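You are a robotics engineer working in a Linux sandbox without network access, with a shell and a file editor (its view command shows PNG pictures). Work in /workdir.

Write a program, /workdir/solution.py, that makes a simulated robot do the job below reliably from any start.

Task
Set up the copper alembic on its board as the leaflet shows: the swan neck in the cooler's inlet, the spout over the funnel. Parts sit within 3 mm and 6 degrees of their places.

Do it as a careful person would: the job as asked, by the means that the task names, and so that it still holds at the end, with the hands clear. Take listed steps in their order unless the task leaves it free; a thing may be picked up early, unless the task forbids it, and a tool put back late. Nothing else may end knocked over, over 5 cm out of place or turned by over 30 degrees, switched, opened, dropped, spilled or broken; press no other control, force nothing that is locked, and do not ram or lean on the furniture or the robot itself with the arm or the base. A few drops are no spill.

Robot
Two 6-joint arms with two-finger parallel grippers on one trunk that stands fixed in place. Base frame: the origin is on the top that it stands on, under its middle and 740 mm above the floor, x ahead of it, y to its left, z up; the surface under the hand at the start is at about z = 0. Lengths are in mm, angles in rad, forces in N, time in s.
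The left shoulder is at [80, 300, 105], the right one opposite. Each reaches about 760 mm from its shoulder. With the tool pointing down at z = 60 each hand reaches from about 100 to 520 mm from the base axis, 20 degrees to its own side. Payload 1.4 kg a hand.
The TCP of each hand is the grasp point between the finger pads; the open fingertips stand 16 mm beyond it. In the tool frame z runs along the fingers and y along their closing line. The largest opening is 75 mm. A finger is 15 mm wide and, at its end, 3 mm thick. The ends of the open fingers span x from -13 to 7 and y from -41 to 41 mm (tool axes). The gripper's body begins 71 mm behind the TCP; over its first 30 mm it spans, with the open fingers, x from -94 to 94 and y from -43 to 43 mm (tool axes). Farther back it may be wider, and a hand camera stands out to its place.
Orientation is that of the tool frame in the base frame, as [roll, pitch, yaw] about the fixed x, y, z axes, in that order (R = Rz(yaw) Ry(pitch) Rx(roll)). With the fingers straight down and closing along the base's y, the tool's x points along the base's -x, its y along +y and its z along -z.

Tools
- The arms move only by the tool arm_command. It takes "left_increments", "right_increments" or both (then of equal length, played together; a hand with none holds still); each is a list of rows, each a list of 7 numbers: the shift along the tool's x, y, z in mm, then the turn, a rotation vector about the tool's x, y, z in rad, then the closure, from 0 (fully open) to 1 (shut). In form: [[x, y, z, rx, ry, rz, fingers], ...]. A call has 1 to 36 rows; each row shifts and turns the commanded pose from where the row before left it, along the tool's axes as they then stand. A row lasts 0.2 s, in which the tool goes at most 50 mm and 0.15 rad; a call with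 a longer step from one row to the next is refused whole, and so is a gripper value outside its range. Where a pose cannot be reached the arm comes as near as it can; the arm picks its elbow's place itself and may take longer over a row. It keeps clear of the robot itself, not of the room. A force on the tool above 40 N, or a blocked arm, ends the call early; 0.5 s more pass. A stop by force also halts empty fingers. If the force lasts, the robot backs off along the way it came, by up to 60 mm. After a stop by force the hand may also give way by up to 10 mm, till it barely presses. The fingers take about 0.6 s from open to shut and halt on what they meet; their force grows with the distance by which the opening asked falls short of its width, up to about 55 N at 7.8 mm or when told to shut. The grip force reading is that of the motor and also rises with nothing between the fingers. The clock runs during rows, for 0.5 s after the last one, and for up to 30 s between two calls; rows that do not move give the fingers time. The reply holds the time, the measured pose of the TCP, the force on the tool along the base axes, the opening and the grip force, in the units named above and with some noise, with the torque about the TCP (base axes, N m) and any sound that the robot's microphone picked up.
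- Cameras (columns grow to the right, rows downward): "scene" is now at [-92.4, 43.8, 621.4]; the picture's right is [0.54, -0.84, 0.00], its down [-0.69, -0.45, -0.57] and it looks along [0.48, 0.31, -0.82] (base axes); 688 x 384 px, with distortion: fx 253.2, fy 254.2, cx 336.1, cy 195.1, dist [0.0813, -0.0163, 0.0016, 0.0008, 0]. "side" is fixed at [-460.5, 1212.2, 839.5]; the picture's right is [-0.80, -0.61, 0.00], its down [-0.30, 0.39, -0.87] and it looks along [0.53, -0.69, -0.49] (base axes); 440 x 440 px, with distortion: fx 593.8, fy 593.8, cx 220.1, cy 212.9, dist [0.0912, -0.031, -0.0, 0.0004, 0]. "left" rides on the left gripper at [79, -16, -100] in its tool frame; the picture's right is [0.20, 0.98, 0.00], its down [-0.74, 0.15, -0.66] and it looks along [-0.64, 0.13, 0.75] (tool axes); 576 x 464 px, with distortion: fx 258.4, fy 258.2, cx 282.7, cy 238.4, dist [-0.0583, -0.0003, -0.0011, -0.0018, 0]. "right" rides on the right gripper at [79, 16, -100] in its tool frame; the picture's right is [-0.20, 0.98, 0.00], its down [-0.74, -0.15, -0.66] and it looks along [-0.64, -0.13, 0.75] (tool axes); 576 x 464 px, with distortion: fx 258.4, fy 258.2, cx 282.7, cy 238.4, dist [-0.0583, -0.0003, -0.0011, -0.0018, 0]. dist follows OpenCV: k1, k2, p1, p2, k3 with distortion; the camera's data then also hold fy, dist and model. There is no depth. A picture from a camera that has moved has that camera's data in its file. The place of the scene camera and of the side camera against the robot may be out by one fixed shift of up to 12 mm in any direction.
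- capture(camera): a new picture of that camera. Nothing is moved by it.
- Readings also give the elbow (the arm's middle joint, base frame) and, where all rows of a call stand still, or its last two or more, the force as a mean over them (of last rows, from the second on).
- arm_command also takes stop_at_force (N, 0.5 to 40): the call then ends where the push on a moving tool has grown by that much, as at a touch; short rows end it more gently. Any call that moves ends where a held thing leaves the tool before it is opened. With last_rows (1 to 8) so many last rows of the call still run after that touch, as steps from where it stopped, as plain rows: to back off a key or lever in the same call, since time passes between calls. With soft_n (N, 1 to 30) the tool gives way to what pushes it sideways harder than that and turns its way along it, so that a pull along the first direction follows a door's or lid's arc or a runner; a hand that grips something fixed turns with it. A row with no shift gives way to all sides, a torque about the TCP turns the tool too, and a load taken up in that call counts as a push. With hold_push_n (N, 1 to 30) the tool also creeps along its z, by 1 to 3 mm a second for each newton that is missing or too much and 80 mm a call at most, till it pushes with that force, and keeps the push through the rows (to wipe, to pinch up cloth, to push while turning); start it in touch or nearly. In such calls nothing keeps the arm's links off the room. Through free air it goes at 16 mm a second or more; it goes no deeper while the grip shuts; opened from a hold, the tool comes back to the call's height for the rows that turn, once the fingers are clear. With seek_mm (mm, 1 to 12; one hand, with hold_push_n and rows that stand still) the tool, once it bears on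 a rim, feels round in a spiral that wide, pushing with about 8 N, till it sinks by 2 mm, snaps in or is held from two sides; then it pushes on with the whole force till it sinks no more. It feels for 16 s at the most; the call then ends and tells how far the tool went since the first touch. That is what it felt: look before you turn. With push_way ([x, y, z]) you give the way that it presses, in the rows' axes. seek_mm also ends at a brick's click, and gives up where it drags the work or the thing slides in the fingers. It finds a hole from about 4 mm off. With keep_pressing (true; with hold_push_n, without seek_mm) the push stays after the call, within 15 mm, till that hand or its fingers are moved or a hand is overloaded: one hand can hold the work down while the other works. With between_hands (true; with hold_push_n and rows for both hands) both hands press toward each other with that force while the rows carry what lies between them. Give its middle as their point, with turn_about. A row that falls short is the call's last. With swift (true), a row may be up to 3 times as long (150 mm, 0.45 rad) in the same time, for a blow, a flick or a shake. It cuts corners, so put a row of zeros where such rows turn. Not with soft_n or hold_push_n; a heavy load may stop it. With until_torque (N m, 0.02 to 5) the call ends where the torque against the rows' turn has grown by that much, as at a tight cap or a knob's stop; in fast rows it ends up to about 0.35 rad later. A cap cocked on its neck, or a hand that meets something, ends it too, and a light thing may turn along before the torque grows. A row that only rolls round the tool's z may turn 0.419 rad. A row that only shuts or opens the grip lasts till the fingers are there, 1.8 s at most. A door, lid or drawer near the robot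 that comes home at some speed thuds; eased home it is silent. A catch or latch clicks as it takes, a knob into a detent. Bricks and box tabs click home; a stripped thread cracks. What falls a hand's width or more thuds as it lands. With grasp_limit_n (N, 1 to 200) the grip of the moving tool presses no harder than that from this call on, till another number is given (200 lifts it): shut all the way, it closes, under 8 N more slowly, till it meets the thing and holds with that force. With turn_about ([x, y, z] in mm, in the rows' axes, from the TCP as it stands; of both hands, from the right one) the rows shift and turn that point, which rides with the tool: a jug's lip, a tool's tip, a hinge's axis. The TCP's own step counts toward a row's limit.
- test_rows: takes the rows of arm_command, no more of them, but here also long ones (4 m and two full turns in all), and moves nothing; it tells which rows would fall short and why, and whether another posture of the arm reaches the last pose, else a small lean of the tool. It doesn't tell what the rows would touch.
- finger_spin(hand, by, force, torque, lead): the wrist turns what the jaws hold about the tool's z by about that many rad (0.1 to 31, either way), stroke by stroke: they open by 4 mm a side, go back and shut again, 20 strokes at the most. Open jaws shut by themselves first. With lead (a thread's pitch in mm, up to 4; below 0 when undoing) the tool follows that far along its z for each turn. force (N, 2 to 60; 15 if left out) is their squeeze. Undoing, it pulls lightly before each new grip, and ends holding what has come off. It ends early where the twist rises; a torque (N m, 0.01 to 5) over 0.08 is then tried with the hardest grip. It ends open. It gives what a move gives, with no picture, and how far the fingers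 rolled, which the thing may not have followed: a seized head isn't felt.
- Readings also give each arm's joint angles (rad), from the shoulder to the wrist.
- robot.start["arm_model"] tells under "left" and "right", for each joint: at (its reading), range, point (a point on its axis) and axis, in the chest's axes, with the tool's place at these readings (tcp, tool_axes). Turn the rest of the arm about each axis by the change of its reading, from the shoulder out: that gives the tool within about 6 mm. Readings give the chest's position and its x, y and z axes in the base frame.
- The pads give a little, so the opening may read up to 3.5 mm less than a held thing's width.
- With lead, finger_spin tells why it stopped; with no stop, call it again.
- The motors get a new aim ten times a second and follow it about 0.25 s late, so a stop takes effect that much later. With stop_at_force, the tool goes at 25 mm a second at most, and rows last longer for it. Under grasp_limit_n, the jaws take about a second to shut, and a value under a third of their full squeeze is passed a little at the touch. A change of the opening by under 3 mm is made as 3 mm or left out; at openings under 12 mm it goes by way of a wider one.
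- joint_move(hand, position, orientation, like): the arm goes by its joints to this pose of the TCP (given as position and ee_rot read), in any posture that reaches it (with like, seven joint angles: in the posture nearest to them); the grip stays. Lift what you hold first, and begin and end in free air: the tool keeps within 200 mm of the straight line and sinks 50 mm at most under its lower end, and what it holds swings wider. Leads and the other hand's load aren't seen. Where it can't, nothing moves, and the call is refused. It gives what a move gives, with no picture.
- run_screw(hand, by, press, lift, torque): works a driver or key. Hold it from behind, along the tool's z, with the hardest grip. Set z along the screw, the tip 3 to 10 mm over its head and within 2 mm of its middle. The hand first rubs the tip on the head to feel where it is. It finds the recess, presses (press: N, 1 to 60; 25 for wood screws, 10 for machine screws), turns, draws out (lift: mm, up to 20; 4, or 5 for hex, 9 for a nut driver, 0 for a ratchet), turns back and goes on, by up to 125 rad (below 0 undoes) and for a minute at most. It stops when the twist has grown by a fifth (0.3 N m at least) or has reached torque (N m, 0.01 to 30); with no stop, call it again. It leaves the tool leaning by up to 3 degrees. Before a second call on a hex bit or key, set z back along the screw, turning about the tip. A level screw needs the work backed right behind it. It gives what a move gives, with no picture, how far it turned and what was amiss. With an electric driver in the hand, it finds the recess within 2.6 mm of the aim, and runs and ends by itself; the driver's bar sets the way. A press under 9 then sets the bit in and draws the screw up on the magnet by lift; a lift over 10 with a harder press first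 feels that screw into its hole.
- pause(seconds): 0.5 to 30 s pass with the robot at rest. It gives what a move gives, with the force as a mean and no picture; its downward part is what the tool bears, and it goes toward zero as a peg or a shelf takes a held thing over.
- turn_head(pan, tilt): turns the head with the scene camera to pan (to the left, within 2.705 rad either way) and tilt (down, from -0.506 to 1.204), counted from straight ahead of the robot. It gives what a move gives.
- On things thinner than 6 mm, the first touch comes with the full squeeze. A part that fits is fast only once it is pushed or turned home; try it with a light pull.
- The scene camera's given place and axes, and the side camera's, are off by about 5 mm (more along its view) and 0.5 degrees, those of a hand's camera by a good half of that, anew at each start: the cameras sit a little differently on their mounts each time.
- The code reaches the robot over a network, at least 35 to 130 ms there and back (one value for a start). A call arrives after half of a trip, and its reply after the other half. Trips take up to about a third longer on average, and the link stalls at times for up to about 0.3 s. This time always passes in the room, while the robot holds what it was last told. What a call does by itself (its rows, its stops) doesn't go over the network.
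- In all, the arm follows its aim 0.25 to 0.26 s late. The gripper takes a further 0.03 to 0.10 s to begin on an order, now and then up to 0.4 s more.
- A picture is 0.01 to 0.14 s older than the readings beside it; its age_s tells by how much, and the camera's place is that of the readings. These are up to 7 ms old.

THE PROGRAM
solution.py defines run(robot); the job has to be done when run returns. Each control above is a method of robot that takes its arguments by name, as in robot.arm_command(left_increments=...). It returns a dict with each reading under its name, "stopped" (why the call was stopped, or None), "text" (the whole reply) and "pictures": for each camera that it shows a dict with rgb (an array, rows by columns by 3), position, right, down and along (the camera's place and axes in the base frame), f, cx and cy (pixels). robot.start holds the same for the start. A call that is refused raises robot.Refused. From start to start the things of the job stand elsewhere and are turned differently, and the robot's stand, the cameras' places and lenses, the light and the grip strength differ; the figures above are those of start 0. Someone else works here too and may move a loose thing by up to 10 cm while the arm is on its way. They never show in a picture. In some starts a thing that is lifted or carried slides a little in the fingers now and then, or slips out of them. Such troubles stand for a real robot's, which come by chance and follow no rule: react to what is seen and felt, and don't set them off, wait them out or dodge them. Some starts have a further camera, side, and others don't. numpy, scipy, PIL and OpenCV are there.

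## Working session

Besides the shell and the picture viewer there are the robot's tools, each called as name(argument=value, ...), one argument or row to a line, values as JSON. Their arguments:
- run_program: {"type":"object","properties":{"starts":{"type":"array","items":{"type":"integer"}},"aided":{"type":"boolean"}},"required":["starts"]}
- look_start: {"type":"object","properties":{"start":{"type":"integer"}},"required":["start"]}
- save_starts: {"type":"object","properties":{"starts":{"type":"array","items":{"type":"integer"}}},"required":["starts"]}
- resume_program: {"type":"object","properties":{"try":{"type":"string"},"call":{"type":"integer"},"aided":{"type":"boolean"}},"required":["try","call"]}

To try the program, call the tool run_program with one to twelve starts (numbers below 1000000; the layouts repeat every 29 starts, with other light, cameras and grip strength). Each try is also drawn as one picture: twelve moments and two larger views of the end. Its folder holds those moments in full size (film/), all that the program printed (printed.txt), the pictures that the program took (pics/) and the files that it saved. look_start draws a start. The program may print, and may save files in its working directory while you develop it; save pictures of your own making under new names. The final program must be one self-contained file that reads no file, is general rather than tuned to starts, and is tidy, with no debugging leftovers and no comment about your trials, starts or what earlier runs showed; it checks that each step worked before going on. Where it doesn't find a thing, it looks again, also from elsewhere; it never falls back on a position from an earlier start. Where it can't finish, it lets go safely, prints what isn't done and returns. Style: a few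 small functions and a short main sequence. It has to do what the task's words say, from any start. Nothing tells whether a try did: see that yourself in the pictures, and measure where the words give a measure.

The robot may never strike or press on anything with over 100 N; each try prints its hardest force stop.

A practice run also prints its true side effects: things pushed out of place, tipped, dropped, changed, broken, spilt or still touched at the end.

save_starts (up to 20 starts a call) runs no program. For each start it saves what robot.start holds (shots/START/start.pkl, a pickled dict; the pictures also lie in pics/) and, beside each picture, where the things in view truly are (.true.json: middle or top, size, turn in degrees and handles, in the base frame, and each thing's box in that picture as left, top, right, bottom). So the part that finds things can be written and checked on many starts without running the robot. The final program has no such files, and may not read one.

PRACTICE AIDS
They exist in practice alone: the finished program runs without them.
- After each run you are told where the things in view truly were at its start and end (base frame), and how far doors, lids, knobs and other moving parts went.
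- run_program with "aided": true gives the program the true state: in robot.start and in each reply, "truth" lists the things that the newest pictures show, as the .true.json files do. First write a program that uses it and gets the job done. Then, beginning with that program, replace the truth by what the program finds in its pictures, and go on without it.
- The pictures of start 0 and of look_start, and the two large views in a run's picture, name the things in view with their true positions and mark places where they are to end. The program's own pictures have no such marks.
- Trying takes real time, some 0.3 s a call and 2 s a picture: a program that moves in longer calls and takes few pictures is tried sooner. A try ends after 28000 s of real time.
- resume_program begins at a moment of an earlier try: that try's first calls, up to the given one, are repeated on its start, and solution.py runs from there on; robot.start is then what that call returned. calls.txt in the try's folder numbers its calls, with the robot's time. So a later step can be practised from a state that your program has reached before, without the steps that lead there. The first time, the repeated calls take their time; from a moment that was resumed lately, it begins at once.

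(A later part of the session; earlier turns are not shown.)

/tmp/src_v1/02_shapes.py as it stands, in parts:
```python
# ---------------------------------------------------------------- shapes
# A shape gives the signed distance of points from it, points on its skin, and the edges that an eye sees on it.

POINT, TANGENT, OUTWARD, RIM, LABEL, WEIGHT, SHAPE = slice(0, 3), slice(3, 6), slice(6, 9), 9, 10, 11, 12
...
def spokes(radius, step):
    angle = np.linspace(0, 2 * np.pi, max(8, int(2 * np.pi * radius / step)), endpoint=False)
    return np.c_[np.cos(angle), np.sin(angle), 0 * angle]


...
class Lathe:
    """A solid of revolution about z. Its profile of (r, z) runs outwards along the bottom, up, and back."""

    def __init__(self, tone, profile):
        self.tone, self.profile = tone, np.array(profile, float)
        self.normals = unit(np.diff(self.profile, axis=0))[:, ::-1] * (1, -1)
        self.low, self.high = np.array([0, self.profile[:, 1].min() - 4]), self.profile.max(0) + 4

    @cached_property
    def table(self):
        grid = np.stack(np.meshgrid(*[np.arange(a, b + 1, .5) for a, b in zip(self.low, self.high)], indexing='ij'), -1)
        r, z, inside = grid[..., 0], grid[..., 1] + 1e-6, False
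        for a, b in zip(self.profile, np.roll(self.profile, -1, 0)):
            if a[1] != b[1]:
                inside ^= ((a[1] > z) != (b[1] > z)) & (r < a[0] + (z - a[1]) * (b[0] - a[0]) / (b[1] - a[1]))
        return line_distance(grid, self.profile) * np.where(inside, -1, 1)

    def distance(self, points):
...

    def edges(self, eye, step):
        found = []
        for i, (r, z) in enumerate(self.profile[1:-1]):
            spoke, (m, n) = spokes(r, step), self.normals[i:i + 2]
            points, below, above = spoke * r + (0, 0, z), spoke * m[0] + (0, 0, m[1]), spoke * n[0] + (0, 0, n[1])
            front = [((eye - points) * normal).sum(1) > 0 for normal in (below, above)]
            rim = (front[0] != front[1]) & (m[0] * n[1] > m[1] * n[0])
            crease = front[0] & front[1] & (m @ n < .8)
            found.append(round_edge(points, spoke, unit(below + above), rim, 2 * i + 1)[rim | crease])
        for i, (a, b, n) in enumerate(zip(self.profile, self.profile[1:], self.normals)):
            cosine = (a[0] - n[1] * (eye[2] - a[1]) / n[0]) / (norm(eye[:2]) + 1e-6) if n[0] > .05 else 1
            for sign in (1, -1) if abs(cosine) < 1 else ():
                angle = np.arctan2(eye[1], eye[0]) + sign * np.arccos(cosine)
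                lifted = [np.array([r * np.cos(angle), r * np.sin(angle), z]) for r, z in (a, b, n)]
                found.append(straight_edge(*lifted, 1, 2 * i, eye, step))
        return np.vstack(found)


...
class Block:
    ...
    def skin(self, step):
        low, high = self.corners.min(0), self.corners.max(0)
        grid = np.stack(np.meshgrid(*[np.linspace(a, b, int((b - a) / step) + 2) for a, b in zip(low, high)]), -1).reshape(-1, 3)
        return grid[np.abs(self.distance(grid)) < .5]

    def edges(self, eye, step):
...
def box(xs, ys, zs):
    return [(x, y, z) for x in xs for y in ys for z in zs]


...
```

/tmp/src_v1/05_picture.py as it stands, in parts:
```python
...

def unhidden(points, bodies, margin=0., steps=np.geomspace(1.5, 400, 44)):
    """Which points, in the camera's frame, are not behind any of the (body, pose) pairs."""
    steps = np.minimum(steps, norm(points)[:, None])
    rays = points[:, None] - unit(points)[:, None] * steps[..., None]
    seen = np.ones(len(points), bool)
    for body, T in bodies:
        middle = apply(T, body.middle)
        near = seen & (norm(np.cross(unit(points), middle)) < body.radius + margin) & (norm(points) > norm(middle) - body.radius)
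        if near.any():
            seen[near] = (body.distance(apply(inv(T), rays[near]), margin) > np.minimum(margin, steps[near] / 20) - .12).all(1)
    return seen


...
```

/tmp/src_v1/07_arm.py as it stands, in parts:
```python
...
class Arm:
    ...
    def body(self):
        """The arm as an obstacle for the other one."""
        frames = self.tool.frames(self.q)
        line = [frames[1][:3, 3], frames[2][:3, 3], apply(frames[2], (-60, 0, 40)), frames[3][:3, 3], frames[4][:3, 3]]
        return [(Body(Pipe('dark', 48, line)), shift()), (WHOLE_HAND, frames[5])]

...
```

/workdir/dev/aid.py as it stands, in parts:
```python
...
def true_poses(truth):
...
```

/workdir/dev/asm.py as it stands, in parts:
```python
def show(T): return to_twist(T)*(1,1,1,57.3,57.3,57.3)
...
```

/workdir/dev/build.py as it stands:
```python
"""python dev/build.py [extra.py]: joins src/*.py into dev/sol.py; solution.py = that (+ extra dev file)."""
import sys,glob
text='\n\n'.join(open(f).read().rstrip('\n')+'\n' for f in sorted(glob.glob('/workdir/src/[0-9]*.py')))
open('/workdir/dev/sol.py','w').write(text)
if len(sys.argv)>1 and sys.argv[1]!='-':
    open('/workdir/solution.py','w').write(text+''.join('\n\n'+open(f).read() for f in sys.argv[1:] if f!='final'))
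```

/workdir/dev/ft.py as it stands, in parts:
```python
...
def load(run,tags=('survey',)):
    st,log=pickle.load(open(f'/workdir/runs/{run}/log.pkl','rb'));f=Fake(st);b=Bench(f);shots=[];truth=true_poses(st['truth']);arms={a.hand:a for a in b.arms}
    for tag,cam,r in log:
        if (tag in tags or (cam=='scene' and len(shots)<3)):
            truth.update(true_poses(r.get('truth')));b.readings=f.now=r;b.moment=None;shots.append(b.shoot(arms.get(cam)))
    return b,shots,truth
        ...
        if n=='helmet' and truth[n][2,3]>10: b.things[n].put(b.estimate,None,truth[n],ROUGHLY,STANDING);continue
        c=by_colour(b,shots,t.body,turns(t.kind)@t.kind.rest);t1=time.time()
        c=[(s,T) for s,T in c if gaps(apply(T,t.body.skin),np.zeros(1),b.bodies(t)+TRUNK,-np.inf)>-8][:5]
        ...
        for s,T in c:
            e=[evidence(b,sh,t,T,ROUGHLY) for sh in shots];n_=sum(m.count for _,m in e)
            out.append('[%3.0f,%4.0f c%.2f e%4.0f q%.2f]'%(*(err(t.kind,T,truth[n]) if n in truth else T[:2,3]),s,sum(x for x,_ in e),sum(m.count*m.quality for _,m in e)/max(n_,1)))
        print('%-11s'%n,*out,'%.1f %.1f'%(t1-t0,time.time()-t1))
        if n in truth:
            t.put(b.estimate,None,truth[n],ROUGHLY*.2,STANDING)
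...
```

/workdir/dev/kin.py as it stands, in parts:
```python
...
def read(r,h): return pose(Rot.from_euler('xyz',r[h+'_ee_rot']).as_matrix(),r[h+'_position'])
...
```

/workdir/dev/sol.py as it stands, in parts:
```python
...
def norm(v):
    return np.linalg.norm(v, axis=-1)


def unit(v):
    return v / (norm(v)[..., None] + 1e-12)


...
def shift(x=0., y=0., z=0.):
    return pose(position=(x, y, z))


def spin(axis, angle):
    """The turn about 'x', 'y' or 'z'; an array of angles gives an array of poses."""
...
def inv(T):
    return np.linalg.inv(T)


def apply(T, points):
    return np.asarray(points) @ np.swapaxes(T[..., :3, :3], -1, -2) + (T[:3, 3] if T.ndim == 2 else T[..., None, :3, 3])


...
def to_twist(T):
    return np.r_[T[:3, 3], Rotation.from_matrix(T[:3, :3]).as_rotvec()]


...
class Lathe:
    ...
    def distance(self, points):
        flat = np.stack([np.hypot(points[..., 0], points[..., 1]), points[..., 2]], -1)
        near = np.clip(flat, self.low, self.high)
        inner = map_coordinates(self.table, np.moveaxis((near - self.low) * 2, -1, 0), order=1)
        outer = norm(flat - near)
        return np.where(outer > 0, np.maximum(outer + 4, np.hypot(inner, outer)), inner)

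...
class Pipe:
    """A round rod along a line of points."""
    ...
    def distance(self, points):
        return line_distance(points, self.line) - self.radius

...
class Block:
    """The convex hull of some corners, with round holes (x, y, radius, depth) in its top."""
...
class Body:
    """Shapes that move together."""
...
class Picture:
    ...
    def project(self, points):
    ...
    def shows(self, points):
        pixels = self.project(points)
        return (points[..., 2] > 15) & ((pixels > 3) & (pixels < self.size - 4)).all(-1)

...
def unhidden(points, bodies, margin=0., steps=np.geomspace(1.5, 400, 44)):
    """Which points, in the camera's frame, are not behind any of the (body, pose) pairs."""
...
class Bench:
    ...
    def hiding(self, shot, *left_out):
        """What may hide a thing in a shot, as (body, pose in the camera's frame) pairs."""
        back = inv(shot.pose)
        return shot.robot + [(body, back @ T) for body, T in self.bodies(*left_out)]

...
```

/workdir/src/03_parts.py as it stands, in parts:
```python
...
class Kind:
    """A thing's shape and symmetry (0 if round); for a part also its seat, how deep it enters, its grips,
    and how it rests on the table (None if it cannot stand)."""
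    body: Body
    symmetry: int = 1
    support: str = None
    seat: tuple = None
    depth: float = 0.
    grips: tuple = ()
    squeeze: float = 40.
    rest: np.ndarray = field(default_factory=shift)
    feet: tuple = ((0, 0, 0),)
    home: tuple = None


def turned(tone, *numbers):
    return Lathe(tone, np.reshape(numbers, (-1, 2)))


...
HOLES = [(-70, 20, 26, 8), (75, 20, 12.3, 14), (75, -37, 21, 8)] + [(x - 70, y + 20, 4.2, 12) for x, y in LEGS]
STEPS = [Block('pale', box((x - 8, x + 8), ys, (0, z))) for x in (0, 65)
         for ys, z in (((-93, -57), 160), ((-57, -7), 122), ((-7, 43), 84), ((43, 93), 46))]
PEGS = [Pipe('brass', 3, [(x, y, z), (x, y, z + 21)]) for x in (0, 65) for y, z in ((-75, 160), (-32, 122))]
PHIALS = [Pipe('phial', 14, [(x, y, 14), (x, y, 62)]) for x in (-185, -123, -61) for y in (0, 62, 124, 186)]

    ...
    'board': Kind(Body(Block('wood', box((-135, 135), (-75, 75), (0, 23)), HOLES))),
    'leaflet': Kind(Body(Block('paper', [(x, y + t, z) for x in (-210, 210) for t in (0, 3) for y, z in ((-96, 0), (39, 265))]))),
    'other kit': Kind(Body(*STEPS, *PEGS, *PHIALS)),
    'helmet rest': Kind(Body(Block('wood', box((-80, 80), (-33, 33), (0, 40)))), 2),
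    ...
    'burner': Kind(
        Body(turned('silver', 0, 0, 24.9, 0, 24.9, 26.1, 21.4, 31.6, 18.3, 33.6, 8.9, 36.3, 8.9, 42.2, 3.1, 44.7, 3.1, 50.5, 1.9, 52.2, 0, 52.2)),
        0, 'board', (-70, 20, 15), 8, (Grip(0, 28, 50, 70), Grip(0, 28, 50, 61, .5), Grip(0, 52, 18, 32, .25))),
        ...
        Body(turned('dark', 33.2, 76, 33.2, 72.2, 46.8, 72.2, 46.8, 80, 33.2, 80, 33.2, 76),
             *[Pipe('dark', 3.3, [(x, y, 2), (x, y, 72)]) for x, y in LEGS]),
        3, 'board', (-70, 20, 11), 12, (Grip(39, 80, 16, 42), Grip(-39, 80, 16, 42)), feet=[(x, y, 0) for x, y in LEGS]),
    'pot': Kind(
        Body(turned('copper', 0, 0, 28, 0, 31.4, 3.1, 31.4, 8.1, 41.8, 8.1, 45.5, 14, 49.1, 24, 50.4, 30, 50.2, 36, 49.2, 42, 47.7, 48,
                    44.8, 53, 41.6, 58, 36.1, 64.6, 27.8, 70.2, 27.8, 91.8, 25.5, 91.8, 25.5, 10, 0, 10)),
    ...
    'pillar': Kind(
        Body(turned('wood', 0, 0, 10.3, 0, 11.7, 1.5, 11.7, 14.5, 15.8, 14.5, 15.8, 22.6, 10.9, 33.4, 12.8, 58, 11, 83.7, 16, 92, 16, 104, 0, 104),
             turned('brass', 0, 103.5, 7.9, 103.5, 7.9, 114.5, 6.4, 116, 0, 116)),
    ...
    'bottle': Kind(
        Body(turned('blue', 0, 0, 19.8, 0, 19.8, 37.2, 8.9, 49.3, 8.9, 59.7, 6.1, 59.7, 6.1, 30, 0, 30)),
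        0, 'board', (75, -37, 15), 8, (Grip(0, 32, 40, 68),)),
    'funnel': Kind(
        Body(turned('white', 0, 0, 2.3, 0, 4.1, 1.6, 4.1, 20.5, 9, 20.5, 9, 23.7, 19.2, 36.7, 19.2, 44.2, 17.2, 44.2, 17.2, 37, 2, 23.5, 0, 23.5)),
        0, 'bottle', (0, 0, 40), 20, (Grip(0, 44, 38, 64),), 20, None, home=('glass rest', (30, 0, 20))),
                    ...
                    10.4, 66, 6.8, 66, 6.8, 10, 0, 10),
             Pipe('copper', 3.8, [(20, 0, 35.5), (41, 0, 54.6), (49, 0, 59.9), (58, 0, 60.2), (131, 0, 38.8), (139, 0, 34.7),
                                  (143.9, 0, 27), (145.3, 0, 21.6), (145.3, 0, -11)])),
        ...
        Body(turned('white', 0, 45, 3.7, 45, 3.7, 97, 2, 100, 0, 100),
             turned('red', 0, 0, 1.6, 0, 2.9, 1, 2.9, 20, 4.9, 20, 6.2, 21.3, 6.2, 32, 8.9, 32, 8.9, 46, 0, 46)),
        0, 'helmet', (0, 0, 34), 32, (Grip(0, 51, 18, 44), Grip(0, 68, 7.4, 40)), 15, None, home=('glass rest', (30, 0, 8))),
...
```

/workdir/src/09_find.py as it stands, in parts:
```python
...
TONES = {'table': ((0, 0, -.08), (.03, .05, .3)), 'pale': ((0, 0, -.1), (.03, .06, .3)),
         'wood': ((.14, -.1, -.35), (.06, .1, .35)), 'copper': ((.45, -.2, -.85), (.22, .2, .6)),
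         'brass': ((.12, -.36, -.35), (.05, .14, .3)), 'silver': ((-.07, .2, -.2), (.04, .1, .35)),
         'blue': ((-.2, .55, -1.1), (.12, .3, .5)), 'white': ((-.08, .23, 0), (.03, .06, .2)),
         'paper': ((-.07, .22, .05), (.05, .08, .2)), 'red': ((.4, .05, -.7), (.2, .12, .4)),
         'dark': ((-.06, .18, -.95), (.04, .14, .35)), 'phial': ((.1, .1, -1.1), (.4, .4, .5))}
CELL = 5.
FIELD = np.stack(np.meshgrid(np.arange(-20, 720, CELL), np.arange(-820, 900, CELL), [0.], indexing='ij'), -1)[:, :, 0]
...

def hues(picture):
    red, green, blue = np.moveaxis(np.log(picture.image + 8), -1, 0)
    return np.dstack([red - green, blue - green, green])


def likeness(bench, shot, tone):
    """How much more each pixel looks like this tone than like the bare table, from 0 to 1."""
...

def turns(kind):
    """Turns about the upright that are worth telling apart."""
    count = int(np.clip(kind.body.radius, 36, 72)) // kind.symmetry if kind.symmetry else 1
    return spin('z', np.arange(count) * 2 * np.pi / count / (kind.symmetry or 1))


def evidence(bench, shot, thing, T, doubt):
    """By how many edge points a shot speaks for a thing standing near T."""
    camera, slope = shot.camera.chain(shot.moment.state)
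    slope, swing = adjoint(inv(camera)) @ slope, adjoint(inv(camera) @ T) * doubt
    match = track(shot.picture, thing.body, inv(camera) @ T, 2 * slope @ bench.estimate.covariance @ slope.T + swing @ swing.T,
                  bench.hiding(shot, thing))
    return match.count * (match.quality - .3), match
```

View /tmp/a.png

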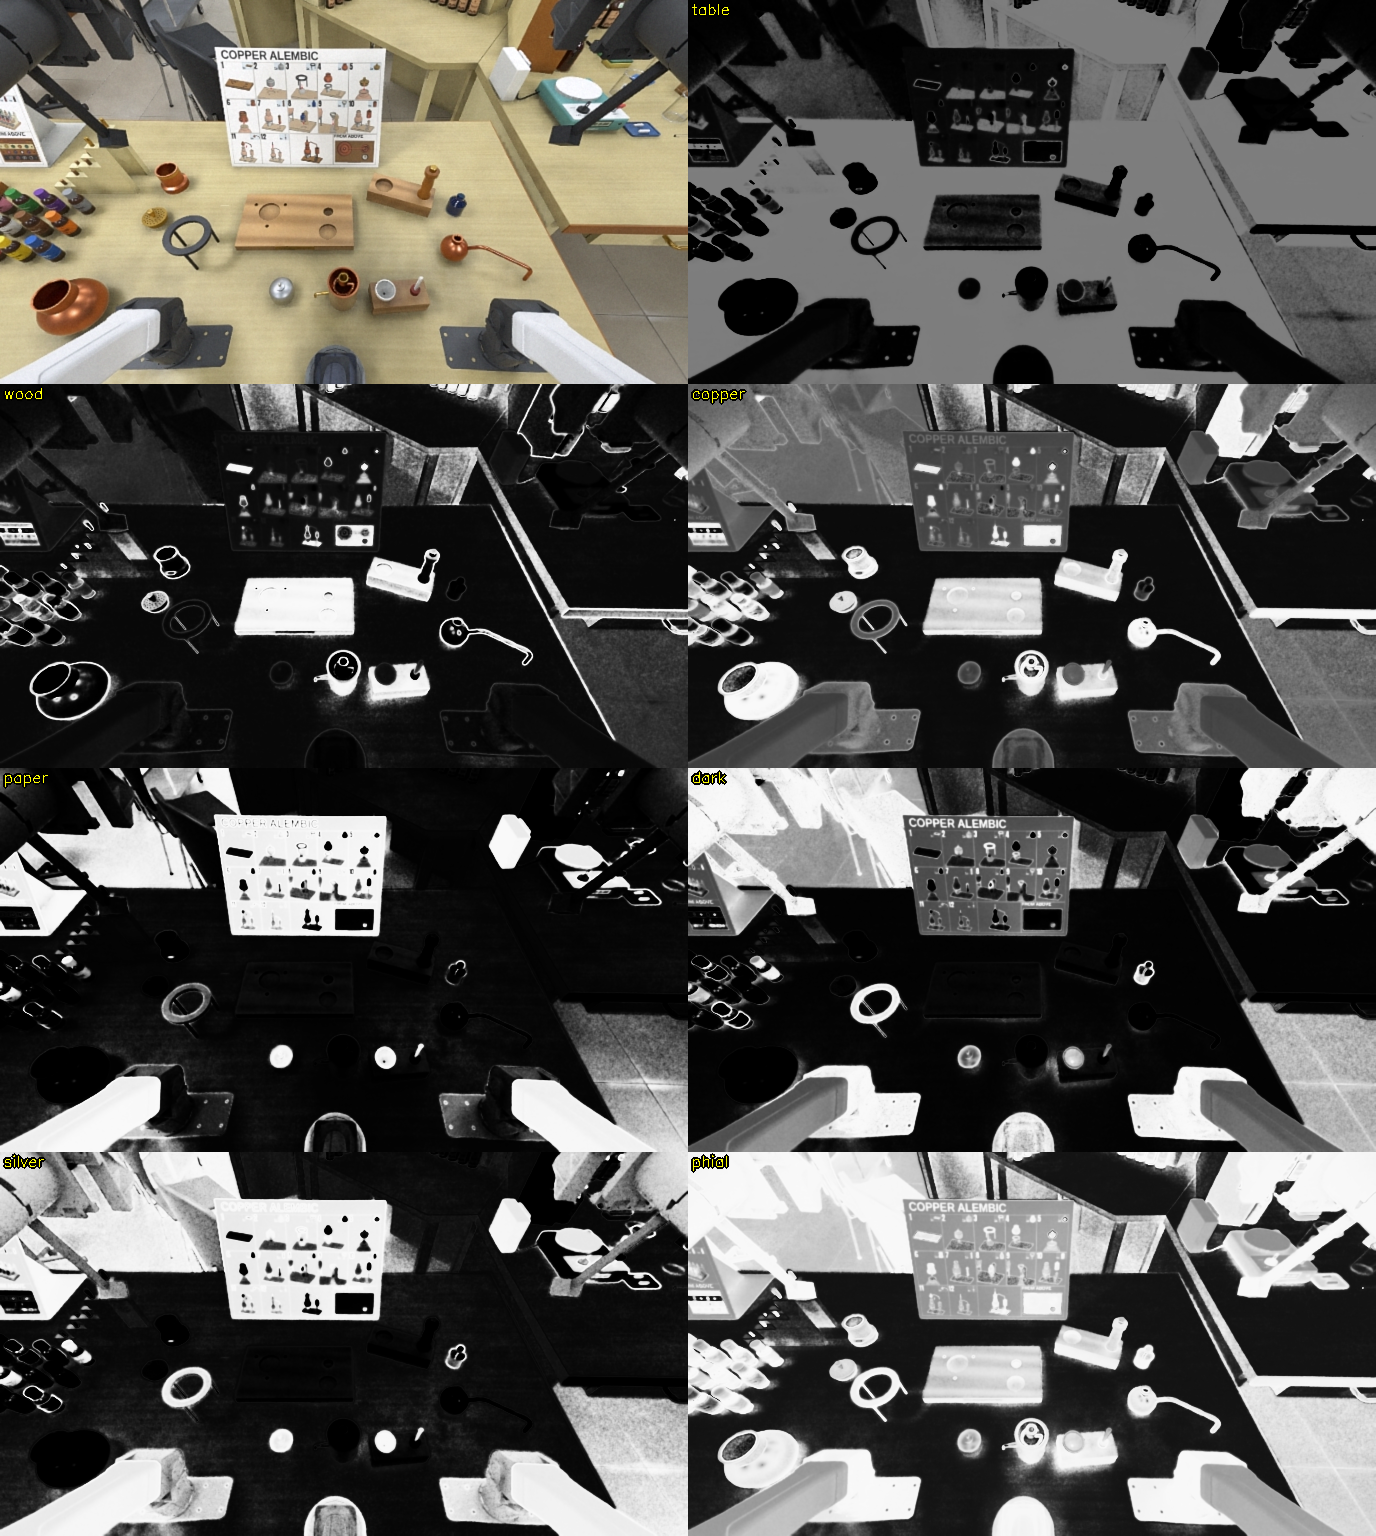

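```bash
cd /workdir; export OMP_NUM_THREADS=1 OPENBLAS_NUM_THREADS=1; python - <<'E'
s=open('src/03_parts.py').read()
s=s.replace("Block('pale'","Block('table'").replace("Pipe('phial'","Pipe('blue brass copper dark grey wood'").replace("Block('paper'","Block('grey'").replace("turned('silver'","turned('grey'")
s=s.replace("Body(turned('wood', 0, 0, 10.3","Body(turned('wood copper brass', 0, 0, 10.3").replace("turned('white'","turned('grey'").replace("turned('red'","turned('copper'").replace("turned('blue'","turned('blue dark'")
open('src/03_parts.py','w').write(s)
s=open('src/09_find.py').read()
a=s.index("TONES = ");b=s.index("CELL = ")
s=s[:a]+"""TONES = {'table': ((0, 0, -.08), (.03, .05, .3)), 'wood': ((.13, -.08, -.3), (.05, .08, .3)),
         'copper': ((.5, -.25, -.85), (.2, .2, .6)), 'brass': ((.12, -.38, -.35), (.05, .14, .3)),
         'grey': ((-.07, .21, -.05), (.04, .07, .25)), 'dark': ((-.06, .2, -1.1), (.04, .12, .4)),
         'blue': ((-.25, .7, -1.2), (.12, .25, .5))}
"""+s[b:]
a=s.index("def hues");b=s.index("def turns")
s=s[:a]+'''def likeness(bench, shot):
    """For each tone, how likely it is that each pixel has it."""
    red, green, blue = np.moveaxis(np.log(shot.picture.image + 8), -1, 0)
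    colours, table = np.dstack([red - green, blue - green, green]), apply(inv(shot.pose), FIELD[20:110:6, 70:280:6].reshape(-1, 3))
    table = table[shot.picture.shows(table)]
    columns, rows = shot.picture.project(table[unhidden(table, bench.hiding(shot), 3)]).astype(int).T
    colours -= np.median(colours[rows, columns] if len(rows) > 8 else colours.reshape(-1, 3), axis=0)
    odds = np.array([(1 + norm((colours - mean) / spread) ** 2 / 10) ** -6.5 / np.prod(spread) for mean, spread in TONES.values()])
    return dict(zip(TONES, (odds / (odds.sum(0) + .2)).astype('f4')))


@cache
def probes(body):
    """Points on a body with the tones that they should show, and points just off it that should show the table."""
    random = np.random.default_rng(0)
    skin = np.vstack([shape.skin(5) for shape in body.shapes if shape.tone != 'table'])
    inside, around = random.choice(skin, 70), random.choice(skin, 1500) + random.normal(size=(1500, 3)) * 12
    around = around[(np.abs(body.distance(around) - 13) < 5) & (around[:, 2] > 0)][:70]
    tones = [body.shapes[i].tone for i in np.argmin([shape.distance(inside) for shape in body.shapes], axis=0)]
    return (inside, tones), (around, ['table'] * len(around))


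def by_colour(bench, shots, body, stances):
    """Poses of a body, in one of these stances anywhere over the table, at which the shots show its colours; best first."""
    maps = [likeness(bench, shot) for shot in shots]

    @cache
    def layer(tones, height):
        total, count = 0, 0
        for shot, alike in zip(shots, maps):
            cells = apply(inv(shot.pose), FIELD + (0, 0, height))
            shown, pixels = shot.picture.shows(cells), shot.picture.project(cells).astype('f4')
            total, count = total + shown * cv2.remap(sum(map(alike.get, tones.split())), pixels, None, cv2.INTER_LINEAR), count + shown
        return (total / np.maximum(count, 1)).astype('f4')

    def share(stance, points, tones):
        cells = np.round(apply(stance, points) / (CELL, CELL, 8)).astype(int)
        return sum(np.roll(layer(tone, 8 * z), (-x, -y), (0, 1)) for (x, y, z), tone in zip(cells, tones)) / len(cells)

    best, which = np.zeros(FIELD.shape[:2], 'f4'), np.zeros(FIELD.shape[:2], int)
    for i, stance in enumerate(stances):
        inside, around = [share(stance, *probe) for probe in probes(body)]
        score = inside ** 2 * around
        best, which = np.maximum(best, score), np.where(score > best, i, which)
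    peaks = np.argwhere((best == cv2.dilate(best, np.ones((7, 7)))) & (best > .02))
    return [(best[x, y], shift(*FIELD[x, y]) @ stances[which[x, y]]) for x, y in sorted(peaks, key=lambda peak: -best[tuple(peak)])]


'''+s[b:]
open('src/09_find.py','w').write(s)
E
python dev/build.py; sed -i 's/\[:5\]/[:3]/' dev/ft.py; python dev/ft.py 015_start0 015_start5 > /tmp/o1 & python dev/ft.py 008_start14 011_start17 >/tmp/o2; wait; cat /tmp/o1 /tmp/o2
```

```text
015_start0 3
board       [  4,  -3 c0.38 e 188 q0.70] [ 84, -93 c0.21 e  -2 q0.30] [ 79, -98 c0.20 e -70 q0.15] 0.7 0.8
leaflet     [155, -67 c0.24 e  -6 q0.28] [568, -67 c0.22 e -33 q0.15] [207, 143 c0.21 e  -5 q0.27] 1.2 0.8
other kit   [102,  -5 c0.21 e -24 q0.24] [275, -20 c0.21 e -43 q0.20] [335, 120 c0.21 e -55 q0.10] 1.2 1.6
helmet rest [395,  -2 c0.30 e -10 q0.22] [383, -42 c0.30 e  23 q0.47] [372,  78 c0.22 e -15 q0.20] 0.6 0.4
glass rest  [352,  13 c0.36 e  -7 q0.22] [343, -38 c0.33 e  -4 q0.25] [  1,   2 c0.30 e  40 q0.61] 0.6 0.3
pot         [  7,   0 c0.22 e  50 q0.64] [331,   0 c0.12 e  -7 q0.25] [636,   0 c0.09 e  22 q0.39] 0.7 0.4
tripod      [  1, -51 c0.20 e 104 q0.74] [441,  -6 c0.13 e -10 q0.22] [1079, -16 c0.12 e   1 q0.31] 0.7 0.3
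cooler      [626,  52 c0.20 e  -4 q0.27] [ 31,-148 c0.15 e  76 q0.55] [205, 127 c0.10 e  -5 q0.28] 1.0 0.3
column      [ 44,   0 c0.17 e  26 q0.48] [  2,   0 c0.15 e  41 q0.64] [616,   0 c0.11 e  12 q0.52] 0.6 0.3
sieve       [  9,   0 c0.44 e  37 q0.69] [171,   0 c0.06 e   2 q0.48] [1314,   0 c0.05 e   3 q0.34] 0.4 0.2
bottle      [  4,   0 c0.48 e  56 q0.72] [189,   0 c0.34 e   0 q0.00] [516,   0 c0.33 e  -7 q0.22] 0.5 0.2
burner      [  4,   0 c0.34 e  17 q0.68] [518,   0 c0.28 e  -2 q0.27] [497,   0 c0.28 e  -2 q0.27] 0.5 0.3
015_start5 3
board       [  5, 175 c0.42 e  79 q0.45] [ 45,-180 c0.28 e  72 q0.44] [109,-165 c0.21 e -26 q0.25] 0.6 0.8
leaflet     [157, -74 c0.24 e -22 q0.24] [784, -14 c0.22 e  -9 q0.21] [939, 176 c0.22 e  -7 q0.24] 1.1 0.5
other kit   [428,  80 c0.23 e -59 q0.07] [784, -60 c0.22 e-123 q0.15] [775, -90 c0.21 e-103 q0.18] 0.9 2.0
helmet rest [352, -25 c0.32 e -14 q0.18] [372, -45 c0.31 e -16 q0.15] [364, -65 c0.31 e  11 q0.38] 0.6 0.4
glass rest  [360, 200 c0.37 e  -9 q0.18] [340, 205 c0.36 e   0 q0.31] [305, 205 c0.36 e   3 q0.33] 0.6 0.3
pot         [  5,   0 c0.20 e  63 q0.66] [319,   0 c0.12 e  -1 q0.29] [758,   0 c0.08 e -14 q0.25] 0.6 0.5
tripod      [  3,  37 c0.23 e 147 q0.75] [614, -53 c0.16 e  -5 q0.25] [1161,  37 c0.15 e -23 q0.16] 0.6 0.3
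helmet      [121,-156 c0.40 e   7 q0.33] [792, 114 c0.37 e  13 q0.38] [367,-166 c0.19 e  25 q0.39] 0.8 0.5
cooler      [505,  77 c0.23 e   6 q0.33] [275, -18 c0.21 e -26 q0.22] [  8,  52 c0.14 e  88 q0.54] 0.9 0.5
column      [ 34,   0 c0.17 e  48 q0.57] [  2,   0 c0.15 e  56 q0.63] [534,   0 c0.11 e  17 q0.49] 0.5 0.3
sieve       [  2,   0 c0.47 e  38 q0.64] 0.4 0.1
bottle      [  9,   0 c0.50 e  54 q0.68] [250,   0 c0.35 e   0 q0.00] [593,   0 c0.33 e  -9 q0.21] 0.5 0.2
burner      [  8,   0 c0.32 e  28 q0.47] [539,   0 c0.29 e   0 q0.00] [537,   0 c0.28 e -11 q0.18] 0.5 0.3
008_start14 3
board       [  4,  -2 c0.29 e 184 q0.79] [ 30,  -7 c0.27 e 183 q0.79] [ 51,  -2 c0.23 e 182 q0.78] 0.8 0.7
leaflet     [500, 200 c0.21 e  -7 q0.27] [595, 220 c0.21 e  -4 q0.28] [ 85,-820 c0.20 e -11 q0.21] 1.2 0.6
other kit   [1203, 175 c0.22 e -41 q0.17] [807, -90 c0.21 e -27 q0.25] [106,   0 c0.21 e -18 q0.26] 1.0 1.5
helmet rest [408,  -4 c0.23 e  -4 q0.26] [405,  -4 c0.21 e   8 q0.39] [414,  81 c0.20 e -12 q0.20] 0.7 0.4
glass rest  [365, 175 c0.31 e   2 q0.32] [145,-165 c0.21 e  27 q0.66] [150,-135 c0.16 e  11 q0.42] 0.6 0.3
pot         [  5,   0 c0.20 e  47 q0.65] [165,   0 c0.15 e  -1 q0.30] [690,   0 c0.10 e  22 q0.43] 0.7 0.3
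tripod      [  4,  17 c0.23 e  94 q0.79] [965, -43 c0.08 e -13 q0.21] [1017,  42 c0.08 e -12 q0.21] 0.7 0.2
cooler      [564, -69 c0.25 e   6 q0.33] [ 29,-124 c0.18 e  61 q0.59] [1148,-159 c0.16 e  -3 q0.27] 1.0 0.3
column      [ 13,   0 c0.22 e  54 q0.64] [570,   0 c0.14 e  12 q0.60] [544,   0 c0.12 e   5 q0.33] 0.5 0.3
sieve       [  2,   0 c0.39 e  32 q0.66] [134,   0 c0.04 e   2 q0.34] [1179,   0 c0.02 e   8 q0.39] 0.4 0.2
bottle      [ 11,   0 c0.38 e  27 q0.65] [690,   0 c0.33 e  -8 q0.21] [328,   0 c0.26 e   0 q0.00] 0.5 0.2
burner      [  4,   0 c0.34 e  22 q0.45] [535,   0 c0.29 e   0 q0.00] [503,   0 c0.28 e -13 q0.15] 0.5 0.3
011_start17 3
board       [ 18, 177 c0.36 e  55 q0.44] [ 42,  -3 c0.26 e 169 q0.72] [ 65, 177 c0.25 e  51 q0.43] 0.6 0.7
leaflet     [630,-180 c0.21 e -22 q0.22] [ 25, 650 c0.21 e  -1 q0.28] [575, 560 c0.20 e -12 q0.23] 1.1 0.4
other kit   [144,-180 c0.28 e   0 q0.30] [ 11,   0 c0.26 e 112 q0.49] [801,-180 c0.22 e  23 q0.34] 0.9 1.6
helmet rest [445, -13 c0.26 e   3 q0.33] [ 21,  -8 c0.20 e  51 q0.67] [ 41,   2 c0.19 e  17 q0.42] 0.6 0.3
glass rest  [425, 120 c0.29 e   1 q0.31] [190,-265 c0.21 e  40 q0.67] [635,-675 c0.20 e  -5 q0.19] 0.6 0.3
pot         [  6,   0 c0.22 e  75 q0.65] [292,   0 c0.11 e -13 q0.23] [ 41,   0 c0.10 e  48 q0.53] 0.6 0.5
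tripod      [483,  22 c0.20 e   2 q0.31] [  5, -33 c0.15 e 126 q0.73] [981, -13 c0.13 e -13 q0.21] 0.6 0.3
helmet      [289, 171 c0.34 e  21 q0.39] [677,-134 c0.33 e  10 q0.35] [677,-124 c0.31 e  10 q0.35] 0.8 0.4
cooler      [626,-121 c0.19 e  13 q0.36] [ 25, 164 c0.16 e  66 q0.55] [1174,   4 c0.13 e  -1 q0.30] 1.0 0.3
column      [ 11,   0 c0.15 e  63 q0.65] [623,   0 c0.11 e   8 q0.36] [629,   0 c0.11 e   8 q0.44] 0.5 0.3
sieve       [  1,   0 c0.46 e  50 q0.64] [563,   0 c0.11 e   3 q0.33] [633,   0 c0.06 e   3 q0.36] 0.4 0.2
bottle      [  9,   0 c0.37 e  40 q0.64] [720,   0 c0.32 e  -3 q0.26] [420,   0 c0.22 e  -3 q0.26] 0.5 0.2
burner      [634,   0 c0.38 e   0 q0.00] [  4,   0 c0.33 e  13 q0.39] [531,   0 c0.30 e   0 q0.00] 0.5 0.2
```

```bash
cd /workdir; export OMP_NUM_THREADS=1 OPENBLAS_NUM_THREADS=1; python - <<'E'
s=open('src/02_shapes.py').read()
s=s.replace("""    def edges(self, eye, step):
        found = []
        for i, (r, z) in enumerate(self.profile[1:-1]):""","""    def hulls(self):
        return [np.vstack([spokes(r, r / 3 + 1) * r + (0, 0, z) for r, z in self.profile])]

    def edges(self, eye, step):
        found = []
        for i, (r, z) in enumerate(self.profile[1:-1]):""")
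s=s.replace("""    def edges(self, eye, step):
        found = []
        for i, (a, b) in enumerate(zip(self.line, self.line[1:])):""","""    def hulls(self):
        ball = unit(np.array(box(*[(-1, 0, 1)] * 3))) * self.radius
        return [np.linspace(a + ball, b + ball, 5).reshape(-1, 3) for a, b in zip(self.line, self.line[1:])]

    def edges(self, eye, step):
        found = []
        for i, (a, b) in enumerate(zip(self.line, self.line[1:])):""")
s=s.replace("""    def edges(self, eye, step):
        found = [np.zeros((0, SHAPE))]""","""    def hulls(self):
        return [np.vstack([np.linspace(a, b, 5) for a, b, _, _ in self.lines])]

    def edges(self, eye, step):
        found = [np.zeros((0, SHAPE))]""")
s=s.replace("""        return grid[np.abs(self.distance(grid)) < .5]
""","""        heights = grid @ self.planes[:, :3].T + self.planes[:, 3]
        points = grid - heights.max(1, keepdims=True) * self.planes[heights.argmax(1), :3]
        return points[(np.abs(heights.max(1)) < step / 2) & (np.abs(self.distance(points)) < .5)]
""")
s=s.replace("# A shape gives the signed distance of points from it, points on its skin, and the edges that an eye sees on it.","# A shape gives the signed distance of points from it, points on its skin, sets of points whose convex hulls\n# cover it, and the edges that an eye sees on it. Its tone names the colours that it may show.")
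open('src/02_shapes.py','w').write(s)
s=open('src/03_parts.py').read()
s=s.replace("    home: tuple = None\n","    home: tuple = None\n    facing: float = None\n")
s=s.replace("((-96, 0), (39, 265))]))),","((-96, 0), (39, 265))])), facing=-np.pi / 2),").replace("Kind(Body(*STEPS, *PEGS, *PHIALS)),","Kind(Body(*STEPS, *PEGS, *PHIALS), facing=0.),")
s=s.replace("Pipe('copper', 3.8","Pipe('copper wood', 3.8").replace("Pipe('dark', 3.3","Pipe('dark grey', 3.3")
open('src/03_parts.py','w').write(s)
s=open('src/05_picture.py').read()
s=s.replace("steps=np.geomspace(1.5, 400, 44)","steps=np.geomspace(1.5, 700, 52)")
s=s.replace("""    @cached_property
    def grain(self):""","""    def covered(self, bodies):
        \"\"\"The pixels taken by (body, pose in the camera's frame) pairs.\"\"\"
        mask = np.zeros(self.size[::-1], 'u1')
        for points in (apply(T, hull) for body, T in bodies for shape in body.shapes for hull in shape.hulls()):
            points = points[points[:, 2] > .2 * norm(points)]
            if len(points):
                cv2.fillConvexPoly(mask, cv2.convexHull(self.project(points).round().astype('i4')), 1)
        return cv2.dilate(mask, None) > 0

    @cached_property
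    def grain(self):""")
open('src/05_picture.py','w').write(s)
s=open('src/09_find.py').read()
a=s.index("def likeness");b=s.index("def evidence")
s=s[:a]+'''def likeness(shot, covered):
    """For each tone, how likely it is that each pixel has it; what is covered counts as table."""
    red, green, blue = np.moveaxis(np.log(shot.picture.image + 8), -1, 0)
    colours, table = np.dstack([red - green, blue - green, green]), apply(inv(shot.pose), FIELD[20:110:2, 70:280:2])
    columns, rows = shot.picture.project(table[shot.picture.shows(table)]).astype(int).T
    bare = colours[rows, columns][~covered[rows, columns]]
    colours -= np.median(bare if len(bare) > 30 else colours.reshape(-1, 3), axis=0)
    odds = np.array([(1 + norm((colours - mean) / spread) ** 2 / 10) ** -6.5 / np.prod(spread) for mean, spread in TONES.values()])
    return {tone: np.where(covered, tone == 'table', odd).astype('f4') for tone, odd in zip(TONES, odds / (odds.sum(0) + .2))}


@cache
def probes(body):
    """Points on a body with the tones that they should show, and points just off it that should show the table."""
    random, inside = np.random.default_rng(0), []
    for shape in body.shapes:
        skin = shape.skin(4)
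        inside += [(point, shape.tone) for point in random.choice(skin, int(len(skin) ** .5)) if shape.tone != 'table']
    points, tones = zip(*inside[::1 + len(inside) // 130])
    around = random.choice(points, 1500) + random.normal(size=(1500, 3)) * 12
    around = around[(np.abs(body.distance(around) - 13) < 5) & (around[:, 2] > 0)][:60]
    return (points, tones), (around, ['table'] * len(around))


def by_colour(bench, shots, thing, stances):
    """Poses of a thing, in one of these stances anywhere over the table, at which the shots show its colours; best first."""
    covered = [shot.picture.covered(bench.hiding(shot, thing)) for shot in shots]
    maps = list(map(likeness, shots, covered))

    @cache
    def layer(tones, height):
        total, count = 0, 0
        for shot, alike, taken in zip(shots, maps, covered):
            cells, image = apply(inv(shot.pose), FIELD + (0, 0, height)), sum(map(alike.get, tones.split()))
            image = np.dstack([image, np.ones_like(image)] if tones == 'table' else [cv2.dilate(image, None), 1 - .7 * taken]).astype('f4')
            value, weight = np.moveaxis(cv2.remap(image, shot.picture.project(cells).astype('f4'), None, cv2.INTER_LINEAR), -1, 0)
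            total, count = total + value * weight, count + weight
        return total / np.maximum(count, 1)

    def share(stance, points, tones):
        cells = np.round(apply(stance, points) / (CELL, CELL, 8)).astype(int)
        return sum(np.roll(layer(tone, 8 * z), (-x, -y), (0, 1)) for (x, y, z), tone in zip(cells, tones)) / len(cells)

    best, which = np.zeros(FIELD.shape[:2], 'f4'), np.zeros(FIELD.shape[:2], int)
    for i, stance in enumerate(stances):
        inside, around = [share(stance, *probe) for probe in probes(thing.body)]
        score = inside ** 3 * around
        best, which = np.maximum(best, score), np.where(score > best, i, which)
    peaks = np.argwhere((best == cv2.dilate(best, np.ones((7, 7)))) & (best > .01))
    return [(best[x, y], shift(*FIELD[x, y]) @ stances[which[x, y]]) for x, y in sorted(peaks, key=lambda peak: -best[tuple(peak)])]


def turns(kind):
    """The turns about the upright that are worth telling apart."""
    if kind.facing is not None:
        return spin('z', kind.facing + np.linspace(-.16, .16, 5))
    count = int(np.clip(kind.body.radius, 36, 72)) // kind.symmetry if kind.symmetry else 1
    return spin('z', np.arange(count) * 2 * np.pi / count / (kind.symmetry or 1))


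'''+s[b:]
open('src/09_find.py','w').write(s)
E
sed -i 's/by_colour(b,shots,t.body/by_colour(b,shots,t/' dev/ft.py; sed -i "s/        if n in truth:\$/        if n not in truth and c:\n            truth[n]=c[int(np.argmax(E))][1]\n        if n in truth:/; s/out=\[\]/out=[];E=[]/; s/n_=sum(m.count for _,m in e)/n_=sum(m.count for _,m in e);E.append(sum(x for x,_ in e))/" dev/ft.py
python dev/build.py;  python dev/ft.py 015_start0 015_start5 > /tmp/o1 & python dev/ft.py 008_start14 011_start17 >/tmp/o2; wait; cat /tmp/o1 /tmp/o2
```

```text
015_start0 3
board       [  8,   2 c0.42 e 186 q0.70] [ 50,  -8 c0.25 e 189 q0.70] [ 98, 167 c0.22 e -33 q0.22] 0.8 0.8
leaflet     [203, -11 c0.16 e   1 q0.30] [100,  -2 c0.16 e  -6 q0.28] [146,   3 c0.15 e  54 q0.47] 1.0 0.4
other kit   [1287,   0 c0.12 e-123 q0.09] [1322,   0 c0.11 e-114 q0.09] [149,  -5 c0.11 e -21 q0.24] 0.6 1.5
helmet rest [ 41, -22 c0.20 e  14 q0.40] [ 43,  68 c0.19 e   2 q0.31] [ 46, -77 c0.19 e  -4 q0.27] 0.5 0.3
glass rest  [  4,   2 c0.39 e  40 q0.61] [155,  69 c0.23 e  10 q0.39] [686, -66 c0.18 e   6 q0.43] 0.5 0.2
pot         [  5,   0 c0.32 e  44 q0.68] [661,   0 c0.21 e  26 q0.40] [328,   0 c0.15 e  -6 q0.26] 0.6 0.4
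tripod      [  1, -46 c0.27 e 102 q0.74] [ 63,  19 c0.14 e  -3 q0.29] [614,  14 c0.12 e -21 q0.21] 0.6 0.3
cooler      [ 11,  -3 c0.19 e  84 q0.59] [607,  -3 c0.15 e  11 q0.38] [ 25,  42 c0.08 e  73 q0.57] 0.9 0.3
column      [ 40,   0 c0.36 e  33 q0.52] [ 27,   0 c0.27 e  36 q0.60] [1132,   0 c0.04 e -10 q0.23] 0.5 0.2
sieve       [  4,   0 c0.69 e  37 q0.68] [1309,   0 c0.06 e   3 q0.33] [1263,   0 c0.04 e   9 q0.39] 0.4 0.2
bottle      [  4,   0 c0.67 e  56 q0.72] [640,   0 c0.27 e   2 q0.32] [569,   0 c0.15 e  10 q0.44] 0.5 0.2
burner      [1330,   0 c0.21 e   6 q0.37] [1011,   0 c0.21 e -13 q0.07] [1032,   0 c0.20 e -10 q0.05] 0.5 0.2
015_start5 3
board       [  8,-180 c0.41 e  80 q0.46] [100,-180 c0.23 e  12 q0.32] [ 56, -50 c0.22 e -47 q0.21] 0.6 0.9
leaflet     [  6,   1 c0.15 e 171 q0.70] [ 19,  10 c0.13 e  63 q0.45] [ 87,  -4 c0.13 e  29 q0.37] 1.3 0.7
other kit   [409,   5 c0.18 e   0 q0.00] [429,   5 c0.16 e   0 q0.00] [1273,   0 c0.16 e -90 q0.12] 0.8 1.1
helmet rest [ 20,  -5 c0.30 e  61 q0.70] [  1, -25 c0.30 e  -6 q0.27] [ 45, -75 c0.14 e -18 q0.19] 0.6 0.3
glass rest  [140,-125 c0.31 e  49 q0.62] [455, 445 c0.16 e   6 q0.40] [445,-495 c0.14 e  -5 q0.22] 0.5 0.2
pot         [  3,   0 c0.29 e  60 q0.66] [310,   0 c0.12 e   1 q0.31] [505,   0 c0.07 e  25 q0.37] 0.5 0.5
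tripod      [  3,  42 c0.29 e 150 q0.75] [646, -53 c0.16 e   2 q0.31] [680, -28 c0.13 e   1 q0.30] 0.6 0.3
helmet      [  8,  -6 c0.64 e  89 q0.67] [733,  -6 c0.33 e  10 q0.35] [291,-161 c0.14 e  -2 q0.29] 0.8 0.5
cooler      [516,-163 c0.14 e   4 q0.32] [ 32, 162 c0.13 e  88 q0.55] [702, 162 c0.03 e -20 q0.16] 0.9 0.4
column      [ 27,   0 c0.35 e  50 q0.58] [665,   0 c0.05 e -12 q0.22] [1108,   0 c0.03 e -13 q0.21] 0.7 0.3
sieve       [  5,   0 c0.62 e  38 q0.64] [716,   0 c0.02 e  -2 q0.29] [1186,   0 c0.02 e   7 q0.43] 0.4 0.4
bottle      [  5,   0 c0.70 e  54 q0.68] [755,   0 c0.14 e   3 q0.32] [778,   0 c0.11 e   5 q0.34] 0.7 0.5
burner      [837,   0 c0.41 e  -1 q0.29] [  5,   0 c0.32 e  27 q0.46] [789,   0 c0.31 e   5 q0.36] 0.6 0.5
008_start14 3
board       [  9, 178 c0.31 e  78 q0.51] [ 52, 178 c0.20 e  76 q0.50] [108,-177 c0.20 e  34 q0.39] 0.7 0.7
leaflet     [590,  80 c0.14 e 122 q0.73] [570,  90 c0.14 e 106 q0.68] [660, 700 c0.13 e   3 q0.32] 1.1 0.4
other kit   [ 22,   5 c0.25 e  74 q0.49] [  7,   0 c0.25 e  64 q0.48] [ 37,   5 c0.22 e  20 q0.36] 0.7 1.1
helmet rest [ 19,  -4 c0.19 e  53 q0.73] [  1, -34 c0.18 e   9 q0.37] [ 21,  -9 c0.16 e  52 q0.71] 0.5 0.3
glass rest  [145,-160 c0.30 e  27 q0.66] [200, 290 c0.19 e   3 q0.34] [320,-595 c0.16 e  -2 q0.26] 0.6 0.2
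pot         [  4,   0 c0.31 e  44 q0.62] [691,   0 c0.22 e  24 q0.44] [438,   0 c0.16 e  -9 q0.20] 0.6 0.3
tripod      [  1,  32 c0.25 e  83 q0.73] [ 56, -18 c0.13 e -15 q0.22] [612,  -3 c0.12 e   1 q0.31] 0.6 0.3
cooler      [ 36,-154 c0.22 e  59 q0.58] [571, -84 c0.14 e   3 q0.32] [1119,  26 c0.12 e  -8 q0.23] 0.9 0.4
column      [ 19,   0 c0.34 e  52 q0.63] [617,   0 c0.19 e  -2 q0.27] [604,   0 c0.15 e  -8 q0.21] 0.5 0.3
sieve       [  9,   0 c0.53 e  33 q0.66] [1184,   0 c0.04 e  12 q0.44] [709,   0 c0.02 e   5 q0.36] 0.4 0.2
bottle      [  2,   0 c0.69 e  27 q0.65] [774,   0 c0.14 e   6 q0.38] [454,   0 c0.14 e   4 q0.36] 0.5 0.2
burner      [  8,   0 c0.41 e  22 q0.45] [753,   0 c0.35 e   2 q0.37] [902,   0 c0.30 e   3 q0.34] 0.6 0.5
011_start17 3
board       [ 14,  -3 c0.38 e 170 q0.72] [ 36, 177 c0.23 e  53 q0.43] [ 77, 177 c0.22 e  14 q0.34] 0.9 0.7
leaflet     [620, 630 c0.15 e   5 q0.32] [590, -35 c0.15 e 132 q0.68] [585, 670 c0.14 e  -6 q0.27] 1.2 0.4
other kit   [  7,   0 c0.31 e  94 q0.46] [ 47,   5 c0.22 e  22 q0.34] [ 45,  -5 c0.21 e   3 q0.31] 0.6 1.6
helmet rest [ 11,  -8 c0.25 e  52 q0.68] [  9, -33 c0.24 e  10 q0.38] [439, -33 c0.20 e  -3 q0.26] 0.5 0.3
glass rest  [190,-270 c0.31 e  39 q0.68] [545, 275 c0.27 e   3 q0.35] [655,-655 c0.25 e  -1 q0.27] 0.5 0.3
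pot         [  4,   0 c0.33 e  73 q0.63] [311,   0 c0.14 e -18 q0.21] [538,   0 c0.14 e  -3 q0.27] 0.5 0.4
tripod      [  5, -28 c0.24 e 125 q0.73] [488,  37 c0.15 e   2 q0.31] [750,  22 c0.10 e  -1 q0.29] 0.6 0.3
helmet      [ 16,  -4 c0.58 e  63 q0.62] [606, -54 c0.34 e  25 q0.42] [310,-129 c0.33 e  15 q0.37] 0.8 0.5
cooler      [  5,  -1 c0.23 e  66 q0.57] [635,-156 c0.13 e   1 q0.30] [1073, -86 c0.10 e  -5 q0.25] 0.9 0.4
column      [ 30,   0 c0.30 e  60 q0.62] [ 25,   0 c0.23 e  60 q0.63] [490,   0 c0.14 e  -5 q0.25] 0.6 0.3
sieve       [  4,   0 c0.59 e  43 q0.59] [601,   0 c0.07 e   3 q0.34] [565,   0 c0.06 e  -2 q0.28] 0.5 0.2
bottle      [  6,   0 c0.67 e  39 q0.64] [761,   0 c0.13 e   2 q0.32] [479,   0 c0.07 e  -7 q0.21] 0.5 0.3
burner      [  8,   0 c0.43 e   6 q0.34] [769,   0 c0.34 e  -5 q0.24] [706,   0 c0.32 e   5 q0.36] 0.6 0.4
```

```bash
cd /workdir; export OMP_NUM_THREADS=1 OPENBLAS_NUM_THREADS=1; cat > /tmp/t.py <<'E'
import sys; sys.path.insert(0,'/workdir/dev')
from rep import *
tr=pickle.load(open('truth.pkl','rb'))
B=tr['still board']
for n,d in tr.items():
    c=np.array([np.array(t['centre'])-(0,B[s]['centre'][1],0) for s,t in d.items()]);print('%-18s'%n,c.min(0)[:2],c.max(0)[:2])
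for s in range(29):
    P=true_poses([d[s] for d in tr.values() if s in d])
    if 'helmet rest' in P: print(s,show(inv(P['helmet rest'])@P['helmet']),tr['swan neck helmet'][s]['foot_top_z'],tr['swan neck helmet'][s]['tilt'])
E
python /tmp/t.py
```

```text
still board        [214.   0.] [391.   0.]
spirit burner      [ 48. -80.] [587. 385.]
burner tripod      [ 71. 160.] [399. 308.]
copper pot         [ 50. 159.] [330. 455.]
herb sieve         [159. 187.] [533. 449.]
herb column        [196. 149.] [607. 423.]
cooler pillar      [ 314. -393.] [ 467. -268.]
receiver bottle    [  55. -466.] [467. 167.]
small funnel       [ 108. -288.] [ 317. -144.]
coil cooler        [  27. -462.] [439.  81.]
swan neck helmet   [ 166. -480.] [595.  -3.]
still thermometer  [ 122. -347.] [ 344. -202.]
leaflet            [558. -49.] [614.  81.]
helmet rest        [ 369. -338.] [ 444. -239.]
glass rest         [ 137. -273.] [ 298. -173.]
stepped side       [430. 421.] [495. 550.]
essence phial      [307. 421.] [369. 628.]Traceback (most recent call last):
  File "/tmp/t.py", line 9, in <module>
    if 'helmet rest' in P: print(s,show(inv(P['helmet rest'])@P['helmet']),tr['swan neck helmet'][s]['foot_top_z'],tr['swan neck helmet'][s]['tilt'])
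                                   ^^^^
NameError: name 'show' is not defined. Did you mean: 'Shot'?
```

```bash
cd /workdir; export OMP_NUM_THREADS=1 OPENBLAS_NUM_THREADS=1; cat >> dev/rep.py <<'E'
def show(T): return to_twist(T)*(1,1,1,57.3,57.3,57.3)
E
python /tmp/t.py | tail -17
```

```text
0 [-44.48   0.31  26.     0.     0.    25.  ] [13.0, 92.0] 0
1 [-79.38 139.94  -2.63   5.29  -4.36 100.9 ] [-18.0, 79.0] 6
3 [-20.91 125.13  -2.63   1.52  -5.87  28.98] [-18.0, 79.0] 6
5 [ 147.29 -112.25   -2.63   -0.21   -6.     -4.  ] [-18.0, 79.0] 6
7 [-44.83   0.81  26.     0.     0.    25.  ] [13.0, 92.0] 0
9 [147.16 -38.87  -2.63  -0.52  -5.99  -9.99] [-18.0, 79.0] 6
13 [173.35  70.36  -2.63   0.42  -5.99   7.99] [-18.0, 79.0] 6
14 [-30.12  57.55  15.38   2.79  -3.33  79.97] [-1.0, 93.0] 4
17 [ 50.28 136.43  -2.63   0.05  -6.     1.  ] [-18.0, 79.0] 6
18 [ 11.   131.99  -2.63   6.02  -3.84 114.89] [-18.0, 79.0] 6
19 [-45.15   0.35  26.     0.     0.    25.  ] [13.0, 92.0] 0
20 [159.71 -95.48  -2.63   1.83  -5.81  34.97] [-18.0, 79.0] 6
22 [100.77  76.91  -2.63  -0.16  -6.    -3.  ] [-18.0, 79.0] 6
23 [137.47  44.49  -2.63   4.19  -4.99  79.93] [-18.0, 79.0] 6
26 [ 32.02 128.18  -2.63   4.56  -4.8   86.92] [-18.0, 79.0] 6
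27 [-12.71 150.81  -2.63   0.68  -5.97  12.99] [-18.0, 79.0] 6
28 [-278.88 -212.67   -2.63    8.69   -1.07  165.8 ] [-18.0, 79.0] 6
```

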